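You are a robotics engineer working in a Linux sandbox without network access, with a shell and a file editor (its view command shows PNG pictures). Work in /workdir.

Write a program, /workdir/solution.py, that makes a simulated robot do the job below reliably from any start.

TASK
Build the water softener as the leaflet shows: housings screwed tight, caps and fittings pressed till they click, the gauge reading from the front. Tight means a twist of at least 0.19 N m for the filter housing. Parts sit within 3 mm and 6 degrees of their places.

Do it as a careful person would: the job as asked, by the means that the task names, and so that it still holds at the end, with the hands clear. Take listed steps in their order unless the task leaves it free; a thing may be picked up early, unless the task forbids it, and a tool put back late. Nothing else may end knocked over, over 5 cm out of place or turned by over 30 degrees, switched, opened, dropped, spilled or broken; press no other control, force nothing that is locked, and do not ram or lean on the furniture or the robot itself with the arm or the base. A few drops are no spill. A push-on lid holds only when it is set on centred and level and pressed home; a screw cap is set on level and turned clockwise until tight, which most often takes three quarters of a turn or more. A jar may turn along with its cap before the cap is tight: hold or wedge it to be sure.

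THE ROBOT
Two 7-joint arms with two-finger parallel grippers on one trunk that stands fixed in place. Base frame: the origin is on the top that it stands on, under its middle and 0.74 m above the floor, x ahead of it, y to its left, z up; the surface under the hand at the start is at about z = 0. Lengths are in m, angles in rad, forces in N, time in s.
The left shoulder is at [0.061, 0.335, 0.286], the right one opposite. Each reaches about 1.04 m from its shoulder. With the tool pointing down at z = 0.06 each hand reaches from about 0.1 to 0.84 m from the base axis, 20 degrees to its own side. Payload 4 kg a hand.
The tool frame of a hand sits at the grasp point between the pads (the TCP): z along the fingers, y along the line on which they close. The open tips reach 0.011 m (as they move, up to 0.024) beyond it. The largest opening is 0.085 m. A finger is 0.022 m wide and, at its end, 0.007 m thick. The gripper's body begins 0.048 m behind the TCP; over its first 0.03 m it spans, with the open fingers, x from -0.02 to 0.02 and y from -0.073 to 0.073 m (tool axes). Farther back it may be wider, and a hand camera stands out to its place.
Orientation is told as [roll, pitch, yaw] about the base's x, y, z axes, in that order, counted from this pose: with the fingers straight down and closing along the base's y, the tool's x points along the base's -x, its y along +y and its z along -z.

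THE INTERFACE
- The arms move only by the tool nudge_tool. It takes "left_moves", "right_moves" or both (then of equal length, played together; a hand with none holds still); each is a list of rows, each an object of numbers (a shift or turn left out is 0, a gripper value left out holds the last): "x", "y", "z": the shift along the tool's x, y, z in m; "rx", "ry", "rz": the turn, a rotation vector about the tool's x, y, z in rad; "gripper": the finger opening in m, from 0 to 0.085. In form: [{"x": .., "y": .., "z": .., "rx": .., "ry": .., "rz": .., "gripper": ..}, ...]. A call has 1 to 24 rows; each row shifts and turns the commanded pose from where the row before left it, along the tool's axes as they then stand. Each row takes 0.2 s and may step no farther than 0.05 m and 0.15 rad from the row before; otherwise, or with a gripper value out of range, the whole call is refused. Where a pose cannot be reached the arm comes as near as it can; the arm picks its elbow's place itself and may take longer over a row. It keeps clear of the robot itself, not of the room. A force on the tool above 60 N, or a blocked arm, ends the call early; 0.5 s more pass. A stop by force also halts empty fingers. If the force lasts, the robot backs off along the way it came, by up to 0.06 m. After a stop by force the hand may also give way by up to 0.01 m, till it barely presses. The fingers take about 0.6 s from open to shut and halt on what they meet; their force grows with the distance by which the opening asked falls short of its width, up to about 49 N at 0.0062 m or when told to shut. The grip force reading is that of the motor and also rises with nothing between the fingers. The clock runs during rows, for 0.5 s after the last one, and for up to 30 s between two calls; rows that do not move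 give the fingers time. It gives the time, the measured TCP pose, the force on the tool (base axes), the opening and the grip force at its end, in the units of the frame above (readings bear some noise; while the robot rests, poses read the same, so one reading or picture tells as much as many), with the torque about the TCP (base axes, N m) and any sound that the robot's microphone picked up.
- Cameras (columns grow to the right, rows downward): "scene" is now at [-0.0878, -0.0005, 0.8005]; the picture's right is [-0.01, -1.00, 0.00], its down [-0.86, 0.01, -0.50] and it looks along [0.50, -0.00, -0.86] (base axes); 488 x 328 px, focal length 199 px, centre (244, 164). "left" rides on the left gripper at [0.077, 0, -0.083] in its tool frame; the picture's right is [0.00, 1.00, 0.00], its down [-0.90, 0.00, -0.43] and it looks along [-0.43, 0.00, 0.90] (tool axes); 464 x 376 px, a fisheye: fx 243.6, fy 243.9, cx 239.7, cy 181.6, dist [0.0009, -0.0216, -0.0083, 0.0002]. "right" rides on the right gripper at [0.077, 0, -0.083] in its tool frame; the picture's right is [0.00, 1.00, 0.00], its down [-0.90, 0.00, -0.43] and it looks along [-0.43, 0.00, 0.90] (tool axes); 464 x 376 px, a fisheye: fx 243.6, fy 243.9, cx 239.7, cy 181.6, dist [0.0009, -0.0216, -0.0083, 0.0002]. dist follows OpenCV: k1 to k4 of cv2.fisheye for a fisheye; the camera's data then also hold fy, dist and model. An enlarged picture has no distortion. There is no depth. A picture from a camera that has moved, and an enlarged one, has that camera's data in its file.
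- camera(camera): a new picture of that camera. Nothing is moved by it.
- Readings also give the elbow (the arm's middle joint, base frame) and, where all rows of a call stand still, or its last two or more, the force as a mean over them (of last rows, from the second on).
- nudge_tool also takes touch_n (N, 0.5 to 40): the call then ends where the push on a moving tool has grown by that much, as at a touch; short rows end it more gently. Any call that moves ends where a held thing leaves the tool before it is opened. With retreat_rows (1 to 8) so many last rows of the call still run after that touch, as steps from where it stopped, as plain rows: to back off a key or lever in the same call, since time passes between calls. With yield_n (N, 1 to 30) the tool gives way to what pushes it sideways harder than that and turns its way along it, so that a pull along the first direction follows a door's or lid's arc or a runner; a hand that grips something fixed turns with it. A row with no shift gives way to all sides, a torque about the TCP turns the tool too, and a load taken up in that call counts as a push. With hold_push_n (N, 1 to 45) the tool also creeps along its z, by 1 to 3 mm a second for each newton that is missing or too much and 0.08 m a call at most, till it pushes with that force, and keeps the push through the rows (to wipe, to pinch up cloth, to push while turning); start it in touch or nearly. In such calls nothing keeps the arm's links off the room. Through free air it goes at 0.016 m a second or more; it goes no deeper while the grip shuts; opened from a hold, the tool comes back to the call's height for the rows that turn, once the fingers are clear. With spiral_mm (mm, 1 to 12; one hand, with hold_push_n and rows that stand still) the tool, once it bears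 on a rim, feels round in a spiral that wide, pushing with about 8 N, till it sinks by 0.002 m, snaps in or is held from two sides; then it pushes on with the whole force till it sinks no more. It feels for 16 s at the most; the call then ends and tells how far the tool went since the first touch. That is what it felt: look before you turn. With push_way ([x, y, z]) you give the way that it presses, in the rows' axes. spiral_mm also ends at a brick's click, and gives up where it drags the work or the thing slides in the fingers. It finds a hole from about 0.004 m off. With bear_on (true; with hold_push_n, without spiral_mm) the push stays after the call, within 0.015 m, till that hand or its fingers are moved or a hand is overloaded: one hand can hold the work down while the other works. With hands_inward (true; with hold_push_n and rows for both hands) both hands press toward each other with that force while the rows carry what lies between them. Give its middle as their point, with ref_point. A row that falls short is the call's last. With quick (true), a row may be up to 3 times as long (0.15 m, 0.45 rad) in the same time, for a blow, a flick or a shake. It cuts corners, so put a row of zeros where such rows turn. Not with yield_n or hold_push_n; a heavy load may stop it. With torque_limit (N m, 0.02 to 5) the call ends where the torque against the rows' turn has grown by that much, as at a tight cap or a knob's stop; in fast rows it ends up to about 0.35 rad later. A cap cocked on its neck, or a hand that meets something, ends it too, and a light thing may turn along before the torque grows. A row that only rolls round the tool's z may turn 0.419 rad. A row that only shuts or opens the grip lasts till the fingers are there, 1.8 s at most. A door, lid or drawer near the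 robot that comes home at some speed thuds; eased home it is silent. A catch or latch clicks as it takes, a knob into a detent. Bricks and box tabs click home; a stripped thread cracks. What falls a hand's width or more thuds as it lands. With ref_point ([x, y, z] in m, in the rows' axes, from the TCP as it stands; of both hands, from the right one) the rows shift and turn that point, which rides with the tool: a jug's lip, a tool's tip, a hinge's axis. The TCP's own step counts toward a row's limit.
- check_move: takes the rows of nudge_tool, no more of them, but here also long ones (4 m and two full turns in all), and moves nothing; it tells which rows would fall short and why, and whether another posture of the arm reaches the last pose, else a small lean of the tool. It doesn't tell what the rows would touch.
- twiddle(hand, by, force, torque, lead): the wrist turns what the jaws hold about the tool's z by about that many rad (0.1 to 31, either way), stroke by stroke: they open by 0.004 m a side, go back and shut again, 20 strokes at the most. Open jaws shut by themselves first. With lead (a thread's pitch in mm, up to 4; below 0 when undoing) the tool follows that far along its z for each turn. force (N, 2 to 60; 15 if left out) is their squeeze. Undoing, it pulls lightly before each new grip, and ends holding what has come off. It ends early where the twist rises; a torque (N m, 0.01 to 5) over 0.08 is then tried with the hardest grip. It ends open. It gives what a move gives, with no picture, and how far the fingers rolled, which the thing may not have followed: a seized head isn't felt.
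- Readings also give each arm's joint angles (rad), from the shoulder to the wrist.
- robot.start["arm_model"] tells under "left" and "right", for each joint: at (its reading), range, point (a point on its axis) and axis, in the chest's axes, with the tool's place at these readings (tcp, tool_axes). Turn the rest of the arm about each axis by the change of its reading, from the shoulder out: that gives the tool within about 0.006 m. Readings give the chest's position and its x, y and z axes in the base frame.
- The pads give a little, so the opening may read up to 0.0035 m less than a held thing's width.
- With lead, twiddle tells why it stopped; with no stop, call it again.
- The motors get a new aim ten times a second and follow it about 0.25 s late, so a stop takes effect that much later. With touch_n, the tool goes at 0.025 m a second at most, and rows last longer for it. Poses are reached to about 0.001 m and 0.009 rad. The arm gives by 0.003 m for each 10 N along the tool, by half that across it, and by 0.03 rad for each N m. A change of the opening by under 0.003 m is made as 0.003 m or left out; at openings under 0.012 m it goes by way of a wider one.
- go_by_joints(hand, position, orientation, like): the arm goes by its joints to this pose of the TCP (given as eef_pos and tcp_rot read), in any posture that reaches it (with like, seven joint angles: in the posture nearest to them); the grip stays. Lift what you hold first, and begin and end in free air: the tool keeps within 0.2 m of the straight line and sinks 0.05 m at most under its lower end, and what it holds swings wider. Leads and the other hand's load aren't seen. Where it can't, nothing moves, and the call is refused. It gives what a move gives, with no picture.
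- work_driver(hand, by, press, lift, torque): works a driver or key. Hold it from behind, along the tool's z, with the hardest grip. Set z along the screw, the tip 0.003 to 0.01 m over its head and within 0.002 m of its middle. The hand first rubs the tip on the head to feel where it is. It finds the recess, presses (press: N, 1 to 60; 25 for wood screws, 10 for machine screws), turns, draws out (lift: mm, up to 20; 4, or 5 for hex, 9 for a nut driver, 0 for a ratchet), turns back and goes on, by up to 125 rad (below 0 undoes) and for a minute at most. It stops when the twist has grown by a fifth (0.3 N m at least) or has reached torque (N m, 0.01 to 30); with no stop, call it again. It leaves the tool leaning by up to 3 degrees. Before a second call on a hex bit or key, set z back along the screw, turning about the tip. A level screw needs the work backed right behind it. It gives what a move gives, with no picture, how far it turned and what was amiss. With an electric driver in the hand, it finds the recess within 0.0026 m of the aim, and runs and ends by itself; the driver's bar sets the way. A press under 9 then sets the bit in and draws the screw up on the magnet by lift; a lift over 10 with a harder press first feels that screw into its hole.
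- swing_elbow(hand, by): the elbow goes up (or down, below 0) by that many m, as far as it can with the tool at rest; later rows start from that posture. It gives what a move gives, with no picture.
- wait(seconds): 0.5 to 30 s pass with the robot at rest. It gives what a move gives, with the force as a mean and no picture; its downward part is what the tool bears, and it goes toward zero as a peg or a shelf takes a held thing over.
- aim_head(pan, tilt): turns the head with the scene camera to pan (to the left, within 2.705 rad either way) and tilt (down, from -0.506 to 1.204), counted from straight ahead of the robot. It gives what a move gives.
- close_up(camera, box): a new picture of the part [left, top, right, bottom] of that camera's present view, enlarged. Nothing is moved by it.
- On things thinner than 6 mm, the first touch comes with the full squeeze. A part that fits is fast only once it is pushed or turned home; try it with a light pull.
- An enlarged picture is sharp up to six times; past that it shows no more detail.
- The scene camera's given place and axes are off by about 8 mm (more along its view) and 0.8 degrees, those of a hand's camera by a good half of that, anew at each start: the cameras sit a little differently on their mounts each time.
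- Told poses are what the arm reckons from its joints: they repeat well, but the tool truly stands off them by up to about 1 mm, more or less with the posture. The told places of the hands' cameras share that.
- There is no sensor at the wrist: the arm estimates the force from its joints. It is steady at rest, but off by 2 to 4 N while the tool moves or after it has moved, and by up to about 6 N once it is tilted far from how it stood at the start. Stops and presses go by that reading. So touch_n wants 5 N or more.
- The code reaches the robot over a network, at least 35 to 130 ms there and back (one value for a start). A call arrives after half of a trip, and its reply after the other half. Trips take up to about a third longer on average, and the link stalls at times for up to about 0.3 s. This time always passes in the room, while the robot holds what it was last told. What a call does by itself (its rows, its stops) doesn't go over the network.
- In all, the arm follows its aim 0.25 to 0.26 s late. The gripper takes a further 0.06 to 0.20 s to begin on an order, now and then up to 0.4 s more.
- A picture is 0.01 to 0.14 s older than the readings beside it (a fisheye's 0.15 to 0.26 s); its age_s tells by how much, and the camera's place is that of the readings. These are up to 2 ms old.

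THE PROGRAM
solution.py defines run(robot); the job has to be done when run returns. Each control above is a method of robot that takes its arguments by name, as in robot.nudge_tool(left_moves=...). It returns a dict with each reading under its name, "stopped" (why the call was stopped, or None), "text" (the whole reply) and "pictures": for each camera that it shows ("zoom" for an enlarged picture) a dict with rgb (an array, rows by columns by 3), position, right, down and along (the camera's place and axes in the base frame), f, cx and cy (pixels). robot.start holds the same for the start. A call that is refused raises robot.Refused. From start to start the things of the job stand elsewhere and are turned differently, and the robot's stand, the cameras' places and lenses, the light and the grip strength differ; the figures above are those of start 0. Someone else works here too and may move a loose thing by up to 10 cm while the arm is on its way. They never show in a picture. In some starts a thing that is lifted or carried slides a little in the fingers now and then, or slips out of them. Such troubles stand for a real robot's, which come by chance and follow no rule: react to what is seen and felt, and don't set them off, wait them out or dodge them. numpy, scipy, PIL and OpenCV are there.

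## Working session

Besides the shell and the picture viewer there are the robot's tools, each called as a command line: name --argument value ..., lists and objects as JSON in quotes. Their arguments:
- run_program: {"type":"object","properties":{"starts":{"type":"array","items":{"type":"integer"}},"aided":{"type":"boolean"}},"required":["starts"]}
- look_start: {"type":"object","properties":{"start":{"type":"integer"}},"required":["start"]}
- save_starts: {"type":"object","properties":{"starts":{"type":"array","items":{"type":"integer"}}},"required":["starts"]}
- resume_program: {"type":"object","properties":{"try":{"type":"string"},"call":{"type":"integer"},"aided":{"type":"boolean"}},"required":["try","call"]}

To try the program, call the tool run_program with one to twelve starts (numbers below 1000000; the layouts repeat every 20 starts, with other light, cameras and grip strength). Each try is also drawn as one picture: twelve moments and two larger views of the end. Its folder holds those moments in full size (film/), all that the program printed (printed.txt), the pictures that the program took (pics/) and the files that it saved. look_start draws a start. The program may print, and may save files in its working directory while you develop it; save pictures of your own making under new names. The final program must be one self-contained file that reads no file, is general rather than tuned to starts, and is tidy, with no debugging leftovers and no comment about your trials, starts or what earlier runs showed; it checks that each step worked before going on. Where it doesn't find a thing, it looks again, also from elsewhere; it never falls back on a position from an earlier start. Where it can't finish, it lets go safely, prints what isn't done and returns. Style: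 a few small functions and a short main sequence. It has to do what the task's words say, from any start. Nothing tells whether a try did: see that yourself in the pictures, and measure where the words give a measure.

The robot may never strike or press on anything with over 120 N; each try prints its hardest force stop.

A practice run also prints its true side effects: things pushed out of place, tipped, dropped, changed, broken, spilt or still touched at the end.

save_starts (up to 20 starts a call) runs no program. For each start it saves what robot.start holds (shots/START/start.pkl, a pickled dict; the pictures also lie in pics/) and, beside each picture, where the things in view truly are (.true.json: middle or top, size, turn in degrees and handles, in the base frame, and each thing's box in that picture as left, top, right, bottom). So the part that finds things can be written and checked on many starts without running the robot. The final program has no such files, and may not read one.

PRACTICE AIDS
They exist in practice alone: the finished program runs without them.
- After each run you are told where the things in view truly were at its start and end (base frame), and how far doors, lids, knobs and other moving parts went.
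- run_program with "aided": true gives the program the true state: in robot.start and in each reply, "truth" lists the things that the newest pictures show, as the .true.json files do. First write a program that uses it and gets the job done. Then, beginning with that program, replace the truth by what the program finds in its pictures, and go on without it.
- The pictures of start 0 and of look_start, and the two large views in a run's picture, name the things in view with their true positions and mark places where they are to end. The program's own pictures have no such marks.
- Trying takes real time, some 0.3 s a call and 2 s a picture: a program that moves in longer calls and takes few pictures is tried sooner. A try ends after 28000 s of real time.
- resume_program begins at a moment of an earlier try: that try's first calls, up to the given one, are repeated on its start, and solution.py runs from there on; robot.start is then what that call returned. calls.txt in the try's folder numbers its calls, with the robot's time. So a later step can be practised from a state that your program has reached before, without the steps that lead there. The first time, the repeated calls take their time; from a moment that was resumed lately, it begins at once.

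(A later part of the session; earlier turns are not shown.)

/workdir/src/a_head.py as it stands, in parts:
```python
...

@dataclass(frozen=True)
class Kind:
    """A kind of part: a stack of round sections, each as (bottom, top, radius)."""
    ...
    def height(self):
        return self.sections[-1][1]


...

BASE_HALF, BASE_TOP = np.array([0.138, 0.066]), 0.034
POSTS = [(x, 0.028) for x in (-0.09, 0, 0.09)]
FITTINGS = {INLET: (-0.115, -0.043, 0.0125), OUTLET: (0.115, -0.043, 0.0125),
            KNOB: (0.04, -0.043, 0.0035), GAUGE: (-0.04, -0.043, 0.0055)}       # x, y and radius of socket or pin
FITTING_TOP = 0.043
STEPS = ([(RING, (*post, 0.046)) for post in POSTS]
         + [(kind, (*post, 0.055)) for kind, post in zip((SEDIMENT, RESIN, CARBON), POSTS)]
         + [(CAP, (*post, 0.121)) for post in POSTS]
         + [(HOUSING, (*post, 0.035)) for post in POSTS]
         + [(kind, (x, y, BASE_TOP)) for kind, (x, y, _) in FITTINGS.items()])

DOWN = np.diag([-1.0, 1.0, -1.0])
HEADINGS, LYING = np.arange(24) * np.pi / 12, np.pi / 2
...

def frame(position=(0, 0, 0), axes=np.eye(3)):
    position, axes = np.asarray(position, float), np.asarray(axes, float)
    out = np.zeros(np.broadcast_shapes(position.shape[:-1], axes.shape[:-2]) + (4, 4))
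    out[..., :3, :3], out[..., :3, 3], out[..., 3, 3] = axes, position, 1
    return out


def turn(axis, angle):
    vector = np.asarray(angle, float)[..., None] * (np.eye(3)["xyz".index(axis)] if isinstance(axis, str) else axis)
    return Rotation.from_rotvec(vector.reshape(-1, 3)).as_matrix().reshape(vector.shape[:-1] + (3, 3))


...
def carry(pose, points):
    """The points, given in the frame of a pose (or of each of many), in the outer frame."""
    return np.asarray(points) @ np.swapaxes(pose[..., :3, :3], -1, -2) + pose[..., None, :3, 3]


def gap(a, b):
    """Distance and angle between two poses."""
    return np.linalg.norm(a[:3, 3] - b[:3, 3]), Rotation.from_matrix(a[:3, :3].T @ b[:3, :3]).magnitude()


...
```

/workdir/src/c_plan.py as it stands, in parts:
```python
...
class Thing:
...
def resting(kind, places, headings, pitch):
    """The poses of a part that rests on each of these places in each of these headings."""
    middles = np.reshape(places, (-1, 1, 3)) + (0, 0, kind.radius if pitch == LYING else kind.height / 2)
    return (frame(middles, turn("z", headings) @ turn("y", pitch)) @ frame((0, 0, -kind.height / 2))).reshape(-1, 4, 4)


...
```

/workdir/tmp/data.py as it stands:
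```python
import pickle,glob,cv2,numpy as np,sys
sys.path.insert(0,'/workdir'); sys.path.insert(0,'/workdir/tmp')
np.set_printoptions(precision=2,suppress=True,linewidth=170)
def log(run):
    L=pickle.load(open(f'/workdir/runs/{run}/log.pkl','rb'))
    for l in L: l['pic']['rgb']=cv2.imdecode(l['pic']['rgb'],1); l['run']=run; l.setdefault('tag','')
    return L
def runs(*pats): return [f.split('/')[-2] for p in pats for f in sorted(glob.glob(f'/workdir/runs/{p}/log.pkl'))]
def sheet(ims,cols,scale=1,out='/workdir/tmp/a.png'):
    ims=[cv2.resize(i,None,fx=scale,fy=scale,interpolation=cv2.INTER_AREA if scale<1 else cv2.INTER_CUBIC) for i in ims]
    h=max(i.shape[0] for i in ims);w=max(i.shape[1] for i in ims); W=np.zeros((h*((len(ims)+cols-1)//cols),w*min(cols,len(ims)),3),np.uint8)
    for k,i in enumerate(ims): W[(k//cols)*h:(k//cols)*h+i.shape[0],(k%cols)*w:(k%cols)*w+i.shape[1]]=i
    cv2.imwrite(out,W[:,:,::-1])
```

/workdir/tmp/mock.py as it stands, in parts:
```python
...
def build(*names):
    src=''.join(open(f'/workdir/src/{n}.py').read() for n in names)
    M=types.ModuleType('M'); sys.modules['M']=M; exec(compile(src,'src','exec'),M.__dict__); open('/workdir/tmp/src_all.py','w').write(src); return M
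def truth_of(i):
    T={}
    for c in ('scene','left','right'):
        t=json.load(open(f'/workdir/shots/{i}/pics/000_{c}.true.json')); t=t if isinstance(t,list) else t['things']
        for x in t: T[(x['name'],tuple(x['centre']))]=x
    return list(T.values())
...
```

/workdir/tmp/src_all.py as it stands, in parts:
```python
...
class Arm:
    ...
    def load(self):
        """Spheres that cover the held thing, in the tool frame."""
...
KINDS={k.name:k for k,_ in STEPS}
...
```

```bash
cd /workdir && cat > src/d_see.py <<'E'
# ---------------------------------------------------------------- seeing

class View:
    """A picture and the camera that took it."""

    def __init__(self, picture, correction=np.eye(4)):
        self.picture, self.shades = picture, {}
        self.pose = correction @ frame(picture["position"], np.column_stack([picture[axis] for axis in ("right", "down", "along")]))
        self.logs = np.log(cv2.GaussianBlur(picture["rgb"].astype(np.float32), (0, 0), 0.7) + 10)

    @property
    def eye(self):
        return self.pose[:3, 3]

    def project(self, points):
        camera, local = self.picture, (points - self.eye) @ self.pose[:3, :3]
        flat = local[..., :2] / np.maximum(local[..., 2:], 1e-3)
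        if camera.get("model") == "fisheye":
            off = np.linalg.norm(flat, axis=-1, keepdims=True) + 1e-9
            angle = np.arctan(off)
            flat = flat / off * angle * np.polyval([*camera["dist"][::-1], 1], angle ** 2)
        return flat * (camera["f"], camera.get("fy", camera["f"])) + (camera["cx"] - 0.5, camera["cy"] - 0.5)

    def shade(self, colour):
        """How much each pixel is of a colour: about 1 on it and 0 on grey. Without a colour: all three channels."""
        if colour is None:
            return self.logs / 0.3
        if colour not in self.shades:
            hue = (self.logs[..., 0] - self.logs[..., 1]) + 1j * (self.logs[..., 1] - self.logs[..., 2])
            if isinstance(colour, complex):
                shade = np.maximum((hue / colour).real - 1.2 * abs((hue / colour).imag), 0)
            else:
                shade = (self.logs.mean(2) - 4.5) / colour - 2 * abs(hue)
            self.shades[colour] = shade.astype(np.float32)[..., None]
        return self.shades[colour]

    def sample(self, colour, pixels):
        """The shade at these pixels; not a number outside the picture."""
        shade, at = self.shade(colour), np.moveaxis(pixels[..., ::-1], -1, 0)
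        return np.stack([map_coordinates(shade[..., i], at, order=1, cval=np.nan) for i in range(shade.shape[2])], -1)

    def contrast(self, colour, lines, band):
        """For each piece of some closed lines: how clearly the colour ends there, and its length in the picture."""
        pixels = self.project(lines)
        step = np.roll(pixels, -1, 1) - np.roll(pixels, 1, 1)
        length = np.linalg.norm(step, axis=-1) + 1e-9
        normal = step[..., ::-1] * (1, -1) / length[..., None]
        normal *= np.sign(np.sum(normal * (pixels - pixels.mean(1, keepdims=True)) * length[..., None], (1, 2)))[:, None, None]
        normal *= np.maximum(band * self.picture["f"] / np.linalg.norm(lines[:, :1] - self.eye, axis=-1), 1.5)[..., None]
        shades = self.sample(colour, pixels + np.multiply.outer((-1.2, -0.5, 0.5, 1.2), normal))
        drop = (shades[0] + shades[1] - shades[2] - shades[3]) / 2
        return np.nan_to_num(np.tanh(2 * (np.linalg.norm(drop, axis=-1) / 2 if colour is None else drop[..., 0]))), length


def outline(section, eyes):
    """The closed line round what is seen of an upright cylinder from each of these points."""
    bottom, top, radius, *axis = section
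    x, y, z = (eyes - (*(axis or (0, 0)), 0)).T[..., None]
    facing, half = np.arctan2(y, x), np.arccos(np.minimum(radius / np.hypot(x, y), 1))
    arc, flank = np.linspace(-1, 1, 21), np.linspace(top, bottom, 8)[1:-1]
    upper = np.where(z > top, facing + np.pi + arc * (np.pi - half), facing - arc * half)
    lower = np.where(z < bottom, facing + np.pi - arc * (np.pi - half), facing + arc * half)
    angles = np.hstack([upper, facing - half + 0 * flank, lower, facing + half + 0 * flank])
    heights = np.r_[top + 0 * arc, flank, bottom + 0 * arc, flank[::-1]] + 0 * angles
    return np.stack([radius * np.cos(angles), radius * np.sin(angles), heights], -1) + (*(axis or (0, 0)), 0)


def match(views, looks, poses, band):
    """How well the pictures show something of these looks at each pose, from about 0 to 1."""
    total = 0
    for view in views:
        eyes, pieces = np.einsum("nij,ni->nj", poses[:, :3, :3], view.eye - poses[:, :3, 3]), []
        for colour, shape in looks:
            lines = outline(shape, eyes) if isinstance(shape, tuple) else shape
            pieces.append(view.contrast(colour, carry(poses, lines), band))
        clear, length = np.concatenate(pieces, 2)
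        total = total + np.sum(clear * length, 1) / length.sum(1)
    return total / len(views)


def climb(views, looks, pose, moves, steps, pivot=(0, 0, 0)):
    """Betters a pose by ever smaller moves, each a shift and a turn about the pivot; gives it with its match."""
    moves = np.array(list(product((0, -1, 1), repeat=len(moves)))) @ np.array(moves, float)
    for step in steps:
        for _ in range(8):
            centre, rotations = carry(pose, [pivot])[0], Rotation.from_rotvec(step * moves[:, 3:]).as_matrix()
            trials = frame(centre + step * moves[:, :3] - rotations @ centre, rotations) @ pose
            scores = match(views, looks, trials, max(1.5 * step, 0.0006))
            pose = trials[scores.argmax()]
            if scores.argmax() == 0:
                break
    return pose, scores.max()


def peaks(scores, points, count, apart):
    """The indices of the best scores whose points lie apart."""
    scores, found = scores.copy(), []
    while len(found) < count and len(scores) and scores.max() > 0:
        found.append(scores.argmax())
        scores[np.linalg.norm(points - points[found[-1]], axis=1) < apart] = 0
    return found


def places_in(view, spacing, height):
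    """A grid of the table's places that a view shows at this height."""
    grid = np.mgrid[-0.15:1:spacing, -0.85:0.85:spacing, 0:1].reshape(3, -1).T
    return grid[np.isfinite(view.sample(WHITE, view.project(grid + (0, 0, height))))[:, 0]]


def guess_base(view):
    """The likeliest poses of the base in a wide picture."""
    places = places_in(view, 0.007, BASE_TOP)
    bosses = places[peaks(match([view], [(GREY, BOSS)], frame(places), 0.006), places, 120, 0.015)]
    poses = (frame(bosses[:, None], turn("z", np.arange(72) * np.pi / 36)) @ frame((0, -POSTS[1][1], 0))).reshape(-1, 4, 4)
    scores = match([view], BASE_EDGE, poses, 0.008) + match([view], BASE_BOSSES, poses, 0.006)
    return poses[peaks(scores, poses[:, :3, 3], 4, 0.04)]


def fit_base(views, pose, steps):
    return climb(views, BASE_MARKS + BASE_EDGE * (steps[-1] > 0.0008), pose, [EAST, NORTH, (0, 0, 0, 0, 0, 9)], steps)


def calibrate(shots, base):
    """The camera's true place on the tool and the base's pose, from wide pictures of the base with their tool poses."""
    sights = []
    for picture, tool in shots:
        view = View(picture)
        rough, score = fit_base([view], base, (0.008, 0.004, 0.002, 0.001))
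        for look in BASE_MARKS:
            pose, clear = climb([view], [look], rough, [EAST, NORTH], (0.002, 0.001, 0.0005, 0.00025, 0.00012))
            mark = np.array([[*look[1][3:], look[1][1]]])
            if clear > 0.45:
                sights.append((view, view.pose, tool, mark, view.project(carry(pose, mark)), 1 if look[0] == BRASS else 0.5))

    def unpack(x):
        return frame(x[:3], Rotation.from_rotvec(x[3:6]).as_matrix()), base @ frame((*x[6:8], 0), turn("z", x[8]))

    def misses(x):
        mount, pose = unpack(x)
        for view, told, tool, mark, pixel, weight in sights:
            view.pose = tool @ mount @ np.linalg.inv(tool) @ told
            yield weight * (view.project(carry(pose, mark)) - pixel)[0]
        yield x[:6] / np.repeat((0.02, 0.04), 3)

    result = least_squares(lambda x: np.concatenate(list(misses(x))), np.zeros(9), loss="soft_l1", f_scale=0.3, x_scale=0.001)
    return *unpack(result.x), len(sights), np.percentile(abs(result.fun), 75)


E
python - <<'E'
s=open('src/a_head.py').read()
s=s.replace('''@dataclass(frozen=True)
class Kind:''','''# A colour is log(red / green) + j log(green / blue), or for the greys the log of their brightness against the ground.
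RED, ORANGE, YELLOW, BRASS, GREEN, BLUE = 1 + 0.07j, 0.6 + 0.6j, 0.17 + 0.8j, 0.2 + 0.55j, -0.55 + 0.45j, -0.38 - 0.52j
WHITE, GREY, BLACK = 0.6, -0.35, -0.8


@dataclass(frozen=True)
class Kind:''')
s=s.replace('''DOWN = np.diag''','''BOSS = (BASE_TOP, 0.046, 0.0245)
BASE_BOSSES = [(GREY, BOSS + post) for post in POSTS]
BASE_MARKS = BASE_BOSSES + [(BRASS, (BASE_TOP, FITTING_TOP, radius, x, y)) for x, y, radius in FITTINGS.values()]
BASE_CORNERS = np.array([(*(BASE_HALF * corner), BASE_TOP - 0.002) for corner in ((1, 1), (-1, 1), (-1, -1), (1, -1))])
BASE_EDGE = [(WHITE, np.linspace(BASE_CORNERS, np.roll(BASE_CORNERS, -1, 0), 12, endpoint=False, axis=1).reshape(-1, 3))]

EAST, NORTH = np.eye(6)[:2]
DOWN = np.diag''')
open('src/a_head.py','w').write(s)
E
cat > tmp/t_base.py <<'E'
from data import *
from mock import build
import time
M=build('a_head','b_arm','c_plan','d_see'); globals().update({k:v for k,v in M.__dict__.items() if not k.startswith('__')})
def true_base(tr):
    t=[t for t in tr if 'base' in t['name']][0]; return frame([*t['centre'][:2],0],turn('z',np.radians(t['yaw'])))
def tool(l): return frame(l['read'][l['cam']+'_eef_pos'],Rotation.from_euler('xyz',l['read'][l['cam']+'_tcp_rot']).as_matrix()@DOWN)
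def g(a,b): d,t=gap(a,b); return f'{d*1000:.1f}mm/{np.degrees(t):.1f}'
if __name__=='__main__':
    from mock import truth_of
    import vis0
    pics=[(i,pickle.load(open(f'/workdir/shots/{i}/start.pkl','rb'))['pictures']['scene'],true_base(truth_of(i))) for i in range(20)]
    pics+=[(r,vis0.load(f'/workdir/runs/{r}/pics/000_scene.png'),true_base(sum([l['truth'] for l in log(r)[:6]],[]))) for r in runs('018_*')]
    for i,p,T in pics:
        t0=time.time(); v=View(p); G=guess_base(v); R=[fit_base([v],x,(0.004,0.002)) for x in G]
        print(i,[f'{g(x,T)}:{s:.2f}' for x,s in R],round(time.time()-t0,1))
E
cd tmp && python t_base.py
```

```text
0 ['18.2mm/1.1:0.72', '49.0mm/177.9:0.33', '72.7mm/0.0:0.42', '111.5mm/2.1:0.36'] 1.7
1 ['8.1mm/1.0:0.70', '55.9mm/179.0:0.40', '97.0mm/2.1:0.37', '80.6mm/0.2:0.40'] 1.3
2 ['5.4mm/0.0:0.84', '90.2mm/4.0:0.48', '51.4mm/179.0:0.41', '80.6mm/1.0:0.44'] 1.2
3 ['23.9mm/0.9:0.72', '108.3mm/2.0:0.45', '64.4mm/0.1:0.47', '59.5mm/176.0:0.40'] 1.6
4 ['14.6mm/1.0:0.79', '46.3mm/180.0:0.42', '71.3mm/1.1:0.45', '99.7mm/0.1:0.45'] 1.2
5 ['19.7mm/0.1:0.69', '40.5mm/179.0:0.39', '69.9mm/1.1:0.41', '101.2mm/1.1:0.37'] 1.6
6 ['11.4mm/0.0:0.76', '41.1mm/180.0:0.36', '83.2mm/3.0:0.38', '93.0mm/1.1:0.37'] 1.5
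7 ['12.4mm/0.9:0.80', '79.1mm/0.1:0.45', '95.8mm/4.2:0.41', '48.2mm/179.1:0.37'] 1.3
8 ['11.4mm/0.9:0.84', '97.0mm/1.1:0.53', '62.9mm/179.0:0.41', '339.9mm/10.9:0.40'] 1.5
9 ['12.6mm/0.1:0.76', '83.8mm/1.0:0.52', '41.9mm/179.9:0.33', '176.7mm/1.0:0.39'] 1.6
10 ['3.2mm/0.1:0.80', '55.8mm/179.9:0.36', '85.1mm/0.1:0.42', '89.8mm/1.1:0.41'] 1.2
11 ['11.6mm/1.0:0.77', '65.4mm/179.9:0.44', '92.8mm/2.0:0.41', '80.5mm/0.1:0.41'] 1.3
12 ['9.5mm/0.0:0.75', '46.7mm/180.0:0.37', '92.6mm/1.9:0.43', '82.7mm/0.0:0.36'] 1.6
13 ['10.1mm/0.9:0.73', '44.7mm/178.0:0.35', '74.6mm/1.0:0.39', '299.8mm/116.1:0.34'] 1.4
14 ['2.9mm/1.1:0.79', '79.0mm/2.0:0.44', '55.0mm/178.9:0.40', '87.9mm/1.9:0.41'] 1.3
15 ['12.4mm/0.9:0.81', '62.2mm/179.9:0.41', '79.6mm/2.1:0.44', '105.9mm/0.9:0.41'] 1.5
16 ['17.1mm/1.0:0.76', '43.2mm/179.0:0.41', '104.6mm/6.2:0.39', '66.0mm/0.0:0.36'] 1.3
17 ['19.2mm/0.1:0.82', '69.2mm/177.9:0.42', '91.0mm/0.1:0.42', '82.6mm/2.1:0.41'] 1.5
18 ['31.1mm/1.0:0.81', '68.4mm/178.0:0.38', '116.9mm/2.0:0.42', '57.4mm/3.0:0.41'] 1.5
19 ['4.8mm/1.0:0.85', '90.5mm/2.1:0.45', '83.6mm/4.0:0.42', '60.1mm/179.0:0.35'] 1.2
018_start22 ['2.2mm/0.0:0.81', '54.1mm/180.0:0.41', '85.3mm/4.1:0.46', '84.9mm/1.0:0.43'] 1.3
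018_start23 ['23.6mm/0.1:0.76', '116.9mm/0.1:0.47', '68.2mm/0.9:0.44', '46.2mm/178.0:0.39'] 1.5
018_start26 ['14.2mm/1.1:0.84', '54.1mm/180.0:0.39', '103.4mm/1.1:0.40', '71.4mm/3.0:0.40'] 1.3
018_start27 ['0.8mm/1.1:0.80', '89.0mm/0.1:0.44', '86.6mm/4.0:0.41', '52.9mm/179.1:0.36'] 1.6
018_start28 ['18.1mm/1.0:0.81', '77.2mm/0.1:0.55', '40.9mm/179.0:0.41', '96.5mm/2.2:0.40'] 1.6
018_start31 ['19.2mm/0.1:0.78', '73.4mm/179.9:0.48', '96.9mm/0.9:0.48', '78.1mm/2.1:0.45'] 1.5
018_start33 ['3.3mm/1.0:0.78', '49.1mm/179.1:0.38', '291.9mm/146.0:0.41', '83.9mm/3.0:0.39'] 1.3
018_start35 ['4.1mm/0.9:0.79', '56.2mm/179.9:0.38', '86.7mm/0.1:0.43', '87.6mm/0.9:0.43'] 1.6
```

```bash
cd /workdir && python - <<'E'
s=open('src/d_see.py').read()
a=s.index('def guess_base'); b=s.index('def calibrate')
s=s[:a]+'''def fit_base(view, pose, steps):
    return climb([view], BASE_MARKS + BASE_EDGE, pose, [EAST, NORTH, (0, 0, 0, 0, 0, 9)], steps)


def find_base(view):
    """The likeliest pose of the base in a wide picture, and its match."""
    places = places_in(view, 0.007, BASE_TOP)
    bosses = places[peaks(match([view], [(GREY, BOSS)], frame(places), 0.006), places, 120, 0.015)]
    poses = (frame(bosses[:, None], turn("z", np.arange(72) * np.pi / 36)) @ frame((0, -POSTS[1][1], 0))).reshape(-1, 4, 4)
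    scores = match([view], BASE_EDGE, poses, 0.008) + match([view], BASE_BOSSES, poses, 0.006)
    fits = [fit_base(view, pose, (0.004, 0.002)) for pose in poses[peaks(scores, poses[:, :3, 3], 4, 0.04)]]
    return max(fits, key=lambda fit: fit[1], default=(None, 0))


'''+s[b:]
s=s.replace("rough, score = fit_base([view], base, (0.008, 0.004, 0.002, 0.001))","rough, _ = fit_base(view, base, (0.008, 0.004, 0.002, 0.001))")
open('src/d_see.py','w').write(s)
E
cat > tmp/t_cal.py <<'E'
from t_base import *
out={}
for r in runs('017_*','018_*'):
    L=log(r); T=true_base(sum([l['truth'] for l in L],[]))
    for side in ('right','left'):
        S=[(l['pic'],tool(l)) for l in L if l['tag']=='calib' and l['cam']==side]
        if not S: continue
        t0=time.time(); b,s=find_base(View(S[0][0])); m,B,n,res=calibrate(S,b); out[r,side]=m,B
        print(r,side,f'{s:.2f}',g(b,T),'|',n,f'{res:.2f}',m[:3,3]*1000,np.degrees(Rotation.from_matrix(m[:3,:3]).as_rotvec()),'base err',(B[:2,3]-T[:2,3])*1000,g(B,T),round(time.time()-t0,1))
pickle.dump(out,open('cal.pkl','wb'))
E
cd tmp && python t_cal.py
```

```text
017_start12 right 0.87 3.3mm/0.1 | 21 0.17 [ 2.57  2.79 -1.  ] [0.39 0.03 0.02] base err [ 0.13 -1.39] 1.4mm/0.1 1.7
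017_start12 left 0.81 6.8mm/0.0 | 21 0.14 [-0.08 -4.88 -1.  ] [0.28 0.3  0.02] base err [-0.13 -1.1 ] 1.1mm/0.2 1.3
017_start15 right 0.90 5.7mm/0.1 | 21 0.18 [-2.04 -2.86  0.83] [ 0.54  0.41 -0.01] base err [-0.36  1.28] 1.3mm/0.2 1.6
017_start15 left 0.81 3.7mm/0.1 | 21 0.18 [-2.1   2.78 -3.72] [0.06 0.27 0.01] base err [-0.17  0.62] 0.6mm/0.2 1.3
017_start18 right 0.88 0.8mm/0.1 | 21 0.15 [-1.51  1.56 -0.49] [ 0.2  -0.22 -0.01] base err [ 1.43 -1.04] 1.8mm/0.2 1.3
017_start18 left 0.73 5.2mm/0.1 | 21 0.31 [-3.9   2.1   7.05] [ 0.01 -0.42  0.02] base err [ 0.2  -0.91] 0.9mm/0.2 1.4
017_start3 right 0.80 3.3mm/1.1 | 20 0.23 [ 2.1  -0.25 -1.88] [ 0.85 -0.06 -0.01] base err [0.06 0.2 ] 0.2mm/0.6 1.3
017_start3 left 0.81 2.7mm/0.1 | 19 0.21 [-1.38  2.32  1.87] [ 0.04 -0.39  0.01] base err [0.48 0.35] 0.6mm/0.2 1.3
017_start4 right 0.70 6.5mm/0.0 | 20 0.24 [ 2.55  5.71 -4.97] [-0.07  0.52  0.  ] base err [0.78 1.02] 1.3mm/0.2 1.4
017_start4 left 0.84 4.6mm/0.0 | 20 0.20 [ 3.91  1.23 -1.48] [-0.41  0.12  0.01] base err [0.88 0.45] 1.0mm/0.4 1.4
017_start6 right 0.83 5.6mm/0.0 | 21 0.15 [3.49 2.8  2.69] [0.23 0.02 0.  ] base err [0.43 0.87] 1.0mm/0.2 1.5
017_start6 left 0.80 3.6mm/0.9 | 21 0.22 [-0.55 -3.47 -1.56] [-0.08  0.22  0.  ] base err [ 0.48 -0.18] 0.5mm/0.5 1.5
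018_start22 right 0.79 2.6mm/1.0 | 20 0.14 [-0.05  1.38 -3.57] [0.01 0.26 0.01] base err [1.5  0.56] 1.6mm/0.6 1.5
018_start22 left 0.86 4.6mm/1.0 | 21 0.13 [ 0.67 -2.6  -0.63] [0.4  0.15 0.01] base err [ 0.93 -0.2 ] 1.0mm/0.3 1.3
018_start23 right 0.86 1.8mm/1.1 | 21 0.16 [-3.32 -0.2   3.1 ] [ 0.19 -0.01  0.01] base err [ 0.34 -0.86] 0.9mm/0.5 1.5
018_start23 left 0.84 3.7mm/0.9 | 21 0.25 [-2.93 -0.45  3.32] [ 0.11 -0.15 -0.  ] base err [ 0.   -0.58] 0.6mm/0.5 1.4
018_start26 right 0.86 2.9mm/0.0 | 21 0.20 [ 4.63  0.22 -2.29] [-0.2   0.23  0.01] base err [-0.57 -1.04] 1.2mm/0.1 1.6
018_start26 left 0.82 5.2mm/0.0 | 21 0.18 [ 2.11 -1.63 -1.45] [-0.13  0.48 -0.02] base err [-0.76 -1.31] 1.5mm/0.3 1.6
018_start27 right 0.59 6.2mm/0.1 | 19 0.22 [-6.02 -2.34  8.15] [ 0.27 -0.7   0.04] base err [0.33 0.19] 0.4mm/0.0 1.5
018_start27 left 0.74 1.4mm/0.1 | 21 0.17 [-1.3  -0.18 -4.77] [ 0.24  0.29 -0.  ] base err [ 0.4  -0.86] 1.0mm/0.5 1.4
018_start28 right 0.69 2.8mm/0.1 | 19 0.19 [0.29 2.8  6.14] [0.01 0.33 0.  ] base err [0.33 0.93] 1.0mm/0.4 1.6
018_start28 left 0.89 6.1mm/0.9 | 21 0.20 [-0.61  5.96  1.92] [ 0.1   0.52 -0.01] base err [-0.04  0.5 ] 0.5mm/0.6 1.3
018_start31 right 0.79 2.6mm/0.1 | 21 0.18 [-2.52 -1.51  4.78] [-0.12  0.2   0.01] base err [-0.49  0.12] 0.5mm/0.2 1.5
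018_start31 left 0.56 6.2mm/1.0 | 20 0.23 [-5.92 -3.62  8.88] [-0.21  0.37 -0.  ] base err [0.34 0.64] 0.7mm/0.6 1.5
018_start33 right 0.81 1.1mm/0.9 | 21 0.23 [-1.23  0.42  3.89] [0.15 0.38 0.  ] base err [-0.74 -0.14] 0.8mm/0.5 1.3
018_start33 left 0.89 8.3mm/0.1 | 21 0.17 [-5.01  4.17  1.59] [-0.14 -0.17 -0.02] base err [-0.51  0.19] 0.5mm/0.4 1.5
018_start35 right 0.88 2.8mm/0.1 | 21 0.15 [-1.39  2.99  1.15] [ 0.2   0.1  -0.01] base err [ 0.74 -0.38] 0.8mm/0.4 1.6
018_start35 left 0.83 8.9mm/0.9 | 21 0.26 [-3.02  6.52  2.52] [-0.17  0.22 -0.  ] base err [0.33 1.25] 1.3mm/0.6 1.3
```

```bash
cd /workdir && python - <<'E'
s=open('src/a_head.py').read()
a=s.index('@dataclass(frozen=True)\nclass Kind'); b=s.index('BASE_HALF, BASE_TOP')
s=s[:a]+'''@dataclass(frozen=True)
class Kind:
    """A kind of part. A section is a cylinder: bottom, top, radius."""
    name: str
    sections: tuple
    looks: tuple            # pairs of a colour (None: any) and the section that shows it
    low: float              # height of the fingertips over the foot in a grasp
    squeeze: float          # how far the opening asked falls short of the width
    joint: str              # "rest", "click" or "screw"
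    entry: float            # how far above its seat the foot first meets what it goes on

    @property
    def radius(self):
        return self.sections[0][2]

    @property
    def height(self):
        return self.sections[-1][1]


def cartridge(name, colour):
    body, nub = (0, 0.066, 0.0175), (0.066, 0.073, 0.0058)
    return Kind(f"{name} cartridge", (body, nub), ((colour, body), (None, nub)), 0.04, 0.007, "rest", 0.031)


def nipple(name, colour):
    body, barb = (0, 0.024, 0.0085), (0.024, 0.043, 0.0066)
    return Kind(f"{name} nipple", (body, barb), ((colour, body), (colour, barb)), 0.012, 0.01, "click", 0.009)


RING = Kind("sealing ring", ((0, 0.009, 0.016),), ((RED, (0, 0.009, 0.016)),), 0.0015, 0.004, "rest", 0.04)
SEDIMENT, RESIN, CARBON = cartridge("sediment", WHITE), cartridge("resin", ORANGE), cartridge("carbon", BLACK)
CAP = Kind("cartridge cap", ((0, 0.014, 0.012),), ((YELLOW, (0, 0.013, 0.012)),), 0.004, 0.01, "click", 0.007)
HOUSING = Kind("filter housing", ((0, 0.111, 0.029),), ((BLUE, (0, 0.014, 0.029)), (None, (0.014, 0.111, 0.0275))), 0.085, 0.007, "screw", 0.1)
INLET, OUTLET = nipple("inlet", BLUE), nipple("outlet", GREEN)
KNOB = Kind("blending knob", ((0, 0.02, 0.013),), ((BLACK, (0, 0.019, 0.013)),), 0.006, 0.01, "click", 0.009)
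GAUGE = Kind("pressure gauge", ((0, 0.022, 0.016),), ((WHITE, (0.0219, 0.022, 0.0135)),), 0.006, 0.01, "click", 0.009)

'''+s[b:]
open('src/a_head.py','w').write(s)
E
cat > tmp/t_dim.py <<'E'
"""two-view fits at the hover poses against the truth"""
from t_base import *
CAL=pickle.load(open('cal.pkl','rb')); KINDS={k.name:k for k,_ in STEPS}
def view(l,off=None):
    if l['cam']=='scene': return View(l['pic'])
    T=tool(l); return View(l['pic'],T@CAL[l['run'],l['cam']][0]@np.linalg.inv(T))
def paint(v,looks,pose,im=None,col=(255,0,255)):
    im=v.picture['rgb'].copy() if im is None else im
    for c,s in looks:
        P=carry(pose,outline(s,carry(np.linalg.inv(pose),[v.eye]))[0] if isinstance(s,tuple) else s)
        for u,w in v.project(P): cv2.circle(im,(int(np.clip(u,-1e4,1e4)*16),int(np.clip(w,-1e4,1e4)*16)),14,col,-1,cv2.LINE_AA,4)
    return im
if __name__=='__main__':
  ims={}; R={}
  for r in runs('018_*'):
    L=log(r)
    for i,l in enumerate(L):
        if not l['tag'].startswith('zoom'): continue
        k=KINDS[l['tag'][5:]]; V=[view(l),view(L[i+2])]; T=tool(L[i+2])
        ts=[t for t in L[i+1]['truth'] if t['name']==k.name]
        t=min(ts,key=lambda t:np.linalg.norm(t['centre'][:2]-T[:2,3])) if ts else dict(centre=[*T[:2,3],0],tilt=0,foot_top_z=[0.004])
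        if np.linalg.norm(t['centre'][:2]-T[:2,3])>0.025: continue
        place=np.r_[t['centre'][:2],t['foot_top_z'][0]]; pitch=LYING*(t['tilt']>45)
        P=resting(k,place,HEADINGS if pitch else [0],pitch); ray=V[0].eye-place; ray/=ray[2]
        fits=[climb(V,k.looks,p,[EAST,NORTH,(*ray,0,0,0)]+[(0,0,0,0,0,40)]*bool(pitch),(0.002,0.001,0.0005,0.00025,0.00012),(0,0,k.height/2)) for p in P[np.argsort(-match(V,k.looks,P,0.003))[:4]]]
        p,s=max(fits,key=lambda f:f[1]); e=Thing(k,p).place-place
        R.setdefault(k.name,[]).append([e@T[:3,0]*1000,e@T[:3,1]*1000,e[2]*1000,s]); ims.setdefault(k.name,[]).append(paint(V[1],k.looks,p))
  for k,v in R.items(): v=np.array(v); print(k,len(v),'mean',v.mean(0),'sd',v.std(0),'z',v[:,2],'min',v[:,3].min().round(2))
  pickle.dump(ims,open('ims.pkl','wb')); sheet([i for k,v in ims.items() for i in v[:2]],5,0.7)
E
cd tmp && python t_dim.py
```

```text
sealing ring 7 mean [-0.71  0.52 -0.93  0.86] sd [0.43 0.52 0.46 0.06] z [-1.25 -1.26 -1.   -1.5  -0.38 -0.99 -0.12] min 0.72
cartridge cap 8 mean [-0.94  0.57 -1.62  0.8 ] sd [0.4  0.31 0.27 0.04] z [-1.38 -2.12 -1.62 -1.75 -1.61 -1.62 -1.14 -1.75] min 0.74
sediment cartridge 8 mean [-0.17  0.54 -1.39  0.71] sd [0.42 0.36 0.43 0.08] z [-0.99 -1.   -1.24 -1.87 -2.25 -1.5  -1.13 -1.12] min 0.56
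resin cartridge 8 mean [-0.7   0.51 -2.39  0.87] sd [0.43 0.57 0.32 0.02] z [-2.62 -2.5  -2.88 -2.37 -2.5  -2.12 -2.38 -1.75] min 0.84
carbon cartridge 8 mean [-0.38  0.51 -1.72  0.92] sd [0.58 0.62 0.45 0.03] z [-0.98 -1.25 -1.38 -2.38 -1.74 -2.12 -1.75 -2.12] min 0.84
filter housing 8 mean [2.14 0.64 4.28 0.41] sd [1.34 1.01 2.96 0.03] z [1.13 3.25 7.75 7.14 0.62 1.13 5.13 8.12] min 0.38
blending knob 8 mean [ 0.55  0.06 -1.28  0.87] sd [1.7  0.73 0.67 0.04] z [-1.62 -0.25 -1.99 -1.38 -1.26 -0.62 -0.74 -2.38] min 0.8
pressure gauge 8 mean [2.46 0.08 4.62 0.8 ] sd [3.8  0.68 4.4  0.13] z [ 3.5   0.88  0.6  12.14  1.88 11.62  5.    1.37] min 0.6
inlet nipple 7 mean [-2.47  0.47 -3.16  0.49] sd [1.52 0.86 2.73 0.04] z [-4.74 -1.5  -2.87 -9.12 -1.88 -1.5  -0.5 ] min 0.42
outlet nipple 6 mean [-2.13 -0.14 -2.48  0.58] sd [1.36 0.58 1.72 0.04] z [-4.25 -1.63  0.51 -2.   -2.87 -4.62] min 0.53
```

View /workdir/tmp/a.png

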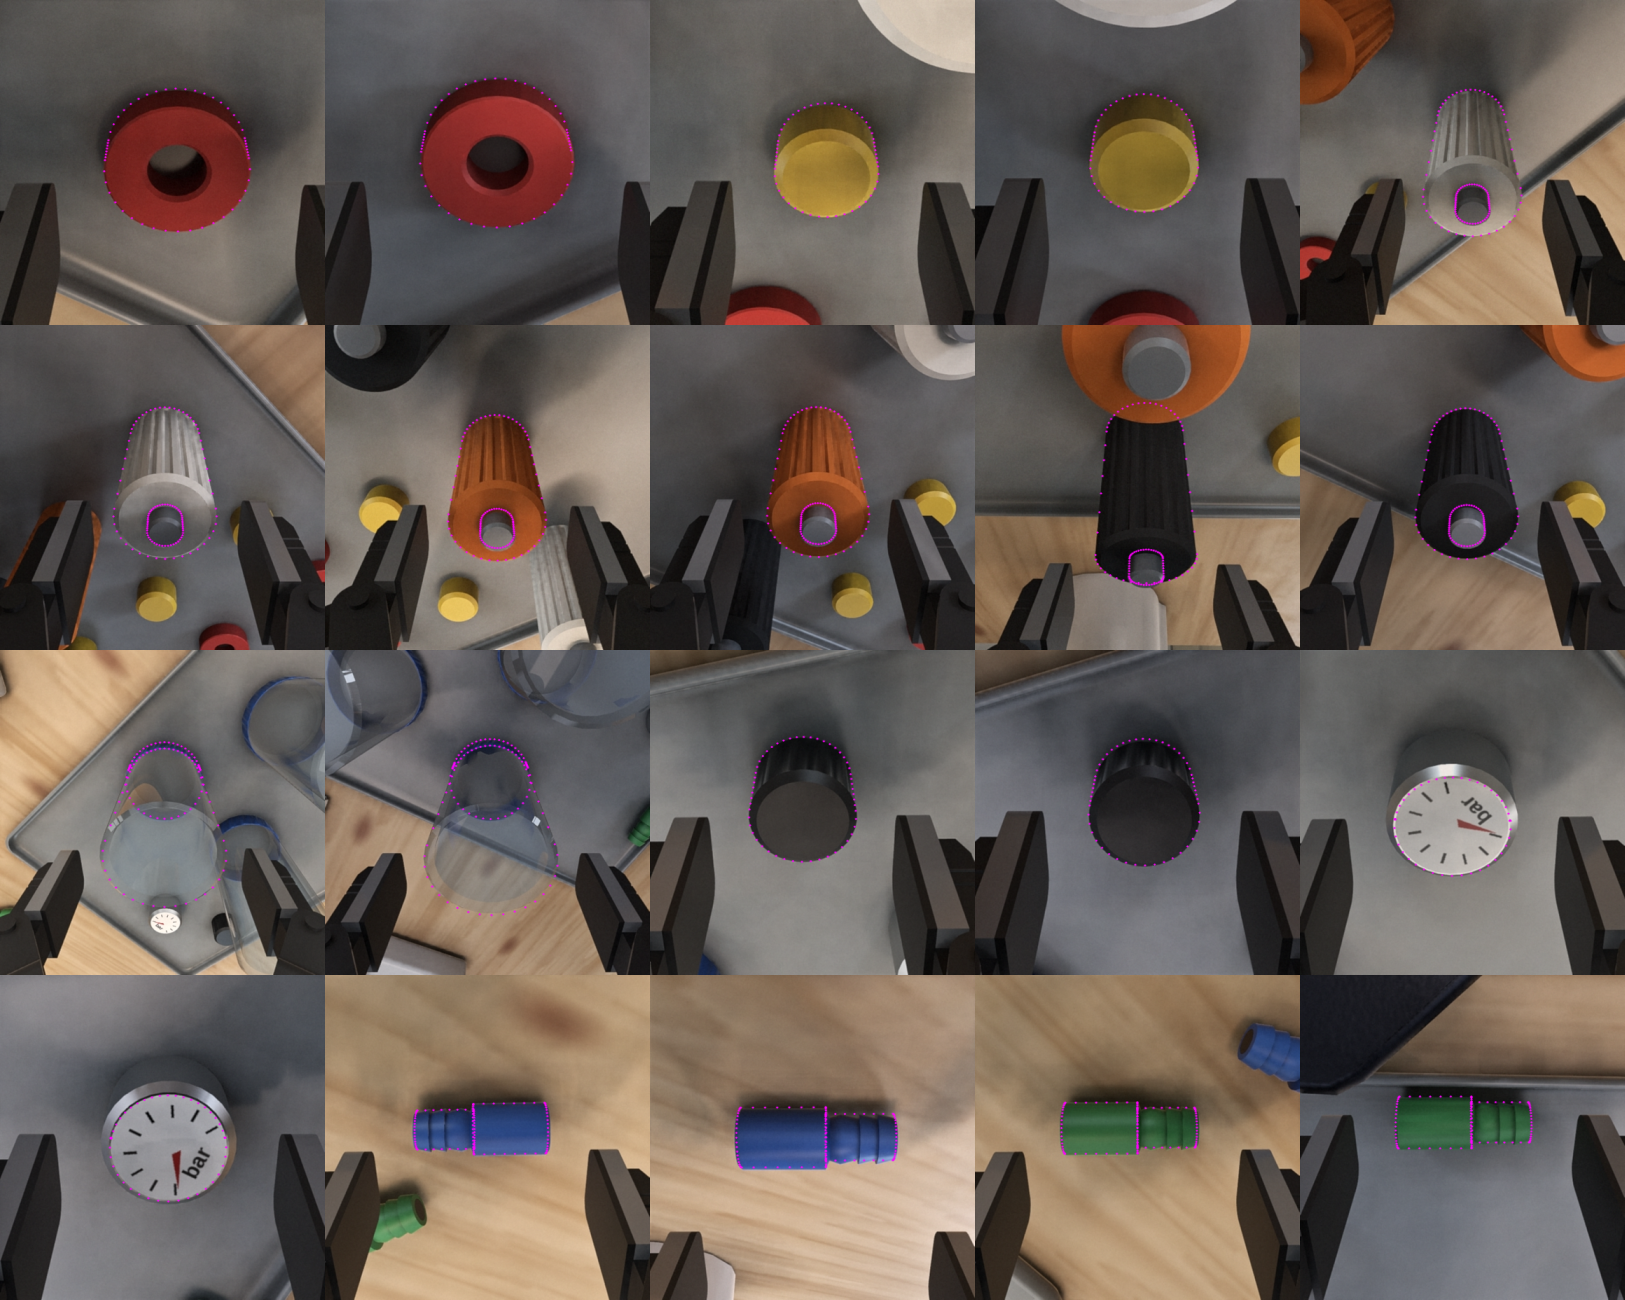

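```bash
cd /workdir/tmp && cat > t_dim2.py <<'E'
from t_dim import *
from scipy.optimize import minimize
D={}; offs=[]
for r in runs('018_*'):
    L=log(r)
    for i,l in enumerate(L):
        if not l['tag'].startswith('zoom'): continue
        w,z=View(L[i-1]['pic']),View(l['pic']); c=l['pic']; H,W=c['rgb'].shape[:2]; yy,xx=np.mgrid[:H,:W]
        P=carry(z.pose,np.stack([(xx+.5-c['cx'])/c['f'],(yy+.5-c['cy'])/c['f'],1+0*xx],-1).reshape(-1,3)); uv=w.project(P).reshape(H,W,2).astype(np.float32)
        A=cv2.remap(w.logs.mean(2),uv[...,0],uv[...,1],cv2.INTER_CUBIC); B=cv2.GaussianBlur(z.logs.mean(2),(0,0),3)
        try: offs.append(cv2.findTransformECC(B,A,np.eye(2,3,dtype=np.float32),cv2.MOTION_TRANSLATION)[1][:,2]*243.6/c['f'])
        except cv2.error: pass
        k=KINDS[l['tag'][5:]]; V=[view(l),view(L[i+2])]; T=tool(L[i+2])
        ts=[t for t in L[i+1]['truth'] if t['name']==k.name]
        t=min(ts,key=lambda t:np.linalg.norm(t['centre'][:2]-T[:2,3])) if ts else dict(centre=[*T[:2,3],0],tilt=0,foot_top_z=[0.004])
        if np.linalg.norm(t['centre'][:2]-T[:2,3])>0.025: continue
        place=np.r_[t['centre'][:2],t['foot_top_z'][0]]; pitch=LYING*(t['tilt']>45)
        P=resting(k,place,HEADINGS if pitch else [0],pitch); mv=[EAST,NORTH]+[(0,0,0,0,0,40)]*bool(pitch)
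        p,s=max([climb(V,k.looks,p,mv,(0.002,0.001,0.0005,0.00025),(0,0,k.height/2)) for p in P[np.argsort(-match(V,k.looks,P,0.003))[:4]]],key=lambda f:f[1])
        D.setdefault(k,[]).append([V,p,mv,place,T])
print('wide-zoom offset px',np.median(offs,0),np.std(offs,0))
for k,ds in D.items():
    x=np.array([s for c,s in k.looks]); mk=lambda x:[(c,tuple(s)) for (c,_),s in zip(k.looks,x)]
    f=lambda x:np.mean([match(V,mk(x),p[None],0.0006)[0] for V,p,*_ in ds])
    for it in range(4):
        for i in range(len(x)):
            for j in ((0,1,2) if k is not GAUGE else (2,)):
                cand=[]
                for d in np.array([0,-1,1,-2,2,-4,4,-8,8])*0.00015*(1+(j<2)):
                    y=x.copy(); y[i,j]+=d; cand.append((f(y),y))
                x=max(cand,key=lambda c:c[0])[1]
        for d in ds: d[1],s=climb(d[0],mk(x),d[1],d[2],(0.0005,0.00025,0.00012),(0,0,k.height/2))
    e=np.array([(Thing(k,p).place-place)@T[:3,:2]*1000 for V,p,mv,place,T in ds])
    print(k.name,(x*1000).round(1).tolist(),round(f(x),2),e.mean(0),e.std(0))
E
python t_dim2.py
```

```text
wide-zoom offset px [-0.17  0.05] [0.11 0.21]
sealing ring [[0.6, 8.7, 16.0]] 0.87 [-0.21  0.52] [0.56 0.53]
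cartridge cap [[0.6, 12.4, 12.0]] 0.82 [-0.23  0.57] [0.54 0.3 ]
sediment cartridge [[1.5, 65.4, 17.5], [66.3, 73.3, 5.8]] 0.72 [0.58 0.56] [0.46 0.33]
resin cartridge [[1.2, 64.8, 17.4], [66.3, 73.9, 5.8]] 0.9 [0.35 0.52] [0.58 0.56]
carbon cartridge [[1.8, 65.1, 17.4], [67.2, 73.9, 5.6]] 0.95 [0.57 0.52] [0.59 0.67]
filter housing [[9.6, 17.9, 29.8], [10.4, 111.3, 27.8]] 0.44 [1.09 0.56] [0.57 1.04]
blending knob [[0.6, 18.7, 13.0]] 0.87 [1.22 0.09] [1.41 0.71]
pressure gauge [[21.9, 22.0, 13.6]] 0.81 [-0.67  0.14] [0.88 0.71]
inlet nipple [[0.0, 24.6, 7.8], [24.0, 42.4, 5.7]] 0.69 [-1.16  0.43] [0.8  0.83]
outlet nipple [[0.6, 24.9, 8.2], [27.6, 42.7, 6.2]] 0.63 [-0.81 -0.17] [0.99 0.6 ]
```

```bash
cd /workdir/tmp && cat > t_off.py <<'E'
from t_dim import *
for r in runs('018_*'):
    L=log(r); offs={}
    for i,l in enumerate(L):
        if 'zoom' not in l['tag'] or not any(n in l['tag'] for n in ('ring','cap','resin','let','over')): continue
        w,z=View(L[i-1]['pic']),View(l['pic']); c=l['pic']; H,W=c['rgb'].shape[:2]; yy,xx=np.mgrid[:H,:W]
        P=carry(z.pose,np.stack([(xx+.5-c['cx'])/c['f'],(yy+.5-c['cy'])/c['f'],1+0*xx],-1).reshape(-1,3)); uv=w.project(P).reshape(H,W,2).astype(np.float32)
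        for n,f in (('lum',lambda v:v.logs.mean(2)),('hue',lambda v:v.logs[...,0]-v.logs[...,2])):
            A=cv2.remap(f(w),uv[...,0],uv[...,1],cv2.INTER_CUBIC); B=cv2.GaussianBlur(f(z),(0,0),3)
            try: offs.setdefault((l['cam'],n),[]).append(cv2.findTransformECC(B,A,np.eye(2,3,dtype=np.float32),cv2.MOTION_TRANSLATION)[1][:,2]*243.6/c['f'])
            except cv2.error: pass
    print(r,{k:np.median(v,0).round(2).tolist() for k,v in offs.items()}, L[-2]['pic']['cx'],L[-2]['pic']['cy'])
E
python t_off.py
```

```text
018_start22 {('right', 'lum'): [-0.12999999523162842, 0.2800000011920929], ('right', 'hue'): [-0.28999999165534973, -0.1899999976158142], ('left', 'lum'): [-0.18000000715255737, 0.10000000149011612], ('left', 'hue'): [-0.25999999046325684, 0.05000000074505806]} 239.7 181.6
018_start23 {('right', 'lum'): [-0.2199999988079071, 0.15000000596046448], ('right', 'hue'): [-0.3199999928474426, -0.17000000178813934], ('left', 'lum'): [-0.1599999964237213, -0.09000000357627869], ('left', 'hue'): [-0.23000000417232513, -0.1599999964237213]} 239.7 181.6
018_start26 {('right', 'lum'): [-0.18000000715255737, 0.10999999940395355], ('right', 'hue'): [-0.2199999988079071, -0.14000000059604645], ('left', 'lum'): [-0.10000000149011612, 0.07999999821186066], ('left', 'hue'): [-0.10000000149011612, 0.15000000596046448]} 239.7 181.6
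018_start27 {('right', 'lum'): [-0.10000000149011612, 0.05000000074505806], ('right', 'hue'): [-0.28999999165534973, -0.18000000715255737], ('left', 'lum'): [-0.18000000715255737, -0.03999999910593033], ('left', 'hue'): [-0.20999999344348907, -0.20000000298023224]} 239.7 181.6
018_start28 {('right', 'lum'): [-0.15000000596046448, -0.07000000029802322], ('right', 'hue'): [-0.2800000011920929, -0.3199999928474426], ('left', 'lum'): [-0.17000000178813934, 0.11999999731779099], ('left', 'hue'): [-0.25999999046325684, -0.1599999964237213]} 239.7 181.6
018_start31 {('right', 'lum'): [-0.1599999964237213, 0.30000001192092896], ('right', 'hue'): [-0.33000001311302185, -0.07000000029802322], ('left', 'lum'): [-0.17000000178813934, 0.019999999552965164], ('left', 'hue'): [-0.1899999976158142, -0.1899999976158142]} 239.7 181.6
018_start33 {('right', 'lum'): [-0.15000000596046448, 0.2199999988079071], ('right', 'hue'): [-0.3700000047683716, -0.18000000715255737], ('left', 'lum'): [-0.14000000059604645, -0.05000000074505806], ('left', 'hue'): [-0.2199999988079071, 0.09000000357627869]} 239.7 181.6
018_start35 {('right', 'lum'): [-0.18000000715255737, 0.33000001311302185], ('right', 'hue'): [-0.15000000596046448, -0.4000000059604645], ('left', 'lum'): [-0.10999999940395355, -0.009999999776482582], ('left', 'hue'): [-0.09000000357627869, 0.03999999910593033]} 239.7 181.6
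```

```bash
cd /workdir && python - <<'E'
s=open('src/a_head.py').read()
a=s.index('def cartridge('); b=s.index('BASE_HALF, BASE_TOP')
s=s[:a]+'''def cartridge(name, colour):
    looks = (colour, (0.0015, 0.0651, 0.0174)), (None, (0.0665, 0.0735, 0.0058))
    return Kind(f"{name} cartridge", ((0, 0.066, 0.0175), (0.066, 0.073, 0.0058)), looks, 0.04, 0.007, "rest", 0.031)


def nipple(name, colour):
    looks = (colour, (0.0004, 0.0247, 0.0082)), (colour, (0.0247, 0.0425, 0.0061))
    return Kind(f"{name} nipple", ((0, 0.024, 0.0085), (0.024, 0.043, 0.007)), looks, 0.012, 0.01, "click", 0.009)


RING = Kind("sealing ring", ((0, 0.009, 0.016),), ((RED, (0.0006, 0.0087, 0.016)),), 0.0015, 0.004, "rest", 0.04)
SEDIMENT, RESIN, CARBON = cartridge("sediment", WHITE), cartridge("resin", ORANGE), cartridge("carbon", BLACK)
CAP = Kind("cartridge cap", ((0, 0.014, 0.012),), ((YELLOW, (0.0006, 0.0124, 0.012)),), 0.004, 0.01, "click", 0.007)
HOUSING = Kind("filter housing", ((0, 0.111, 0.029),), ((BLUE, (0.002, 0.014, 0.029)), (None, (0.014, 0.111, 0.0278))),
               0.085, 0.007, "screw", 0.1)
INLET, OUTLET = nipple("inlet", BLUE), nipple("outlet", GREEN)
KNOB = Kind("blending knob", ((0, 0.02, 0.013),), ((BLACK, (0.0006, 0.0187, 0.013)),), 0.006, 0.01, "click", 0.009)
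GAUGE = Kind("pressure gauge", ((0, 0.022, 0.016),), ((WHITE, (0.0219, 0.022, 0.0136)),), 0.006, 0.01, "click", 0.009)

'''+s[b:]
open('src/a_head.py','w').write(s)
E
cd tmp && python t_dim.py && python - <<'E'
from data import *
I=pickle.load(open('ims.pkl','rb'))
sheet([cv2.resize(i[130:400,100:370],(400,400)) for i in I['pressure gauge']]+[cv2.resize(i[50:400,60:410],(400,400)) for i in I['filter housing'][:4]],4,1)
E
```

```text
sealing ring 7 mean [-0.25  0.54 -0.09  0.88] sd [0.45 0.53 0.4  0.05] z [-0.24 -0.38 -0.25 -0.63  0.5  -0.13  0.5 ] min 0.76
cartridge cap 8 mean [-0.2   0.57  0.03  0.82] sd [0.49 0.3  0.22 0.04] z [ 0.11 -0.37  0.01  0.11  0.25 -0.12  0.38 -0.14] min 0.75
sediment cartridge 8 mean [0.73 0.57 0.39 0.72] sd [0.41 0.34 0.47 0.07] z [ 1.13  0.63  0.74 -0.25 -0.38  0.37  0.51  0.37] min 0.59
resin cartridge 8 mean [ 0.04  0.53 -0.81  0.9 ] sd [0.43 0.55 0.31 0.02] z [-0.88 -1.   -1.24 -0.62 -0.99 -0.87 -0.76 -0.13] min 0.87
carbon cartridge 8 mean [ 0.31  0.5  -0.33  0.95] sd [0.54 0.65 0.42 0.02] z [ 0.25 -0.   -0.49 -1.13 -0.76 -0.25 -0.27 -0.  ] min 0.89
filter housing 8 mean [2.2  0.67 5.02 0.44] sd [0.89 0.8  2.97 0.04] z [4.63 2.75 9.   9.5  1.86 1.5  3.62 7.27] min 0.38
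blending knob 8 mean [ 1.04  0.1  -0.34  0.87] sd [1.7  0.73 0.75 0.04] z [-0.62  0.62 -1.25 -0.62 -0.25  0.37  0.5  -1.5 ] min 0.8
pressure gauge 8 mean [1.1  0.12 2.69 0.84] sd [3.02 0.65 3.55 0.11] z [ 3.   -0.01 -0.5  11.26  1.99  0.37  4.15  1.25] min 0.61
inlet nipple 7 mean [-1.23  0.4  -0.16  0.62] sd [0.72 0.73 0.82 0.05] z [-1.74  0.37 -0.86 -0.13 -0.13  0.74  0.62] min 0.55
outlet nipple 6 mean [-0.48 -0.13  0.68  0.62] sd [1.16 0.59 1.9  0.03] z [-1.12  1.5   4.5   0.21 -0.25 -0.74] min 0.57
```

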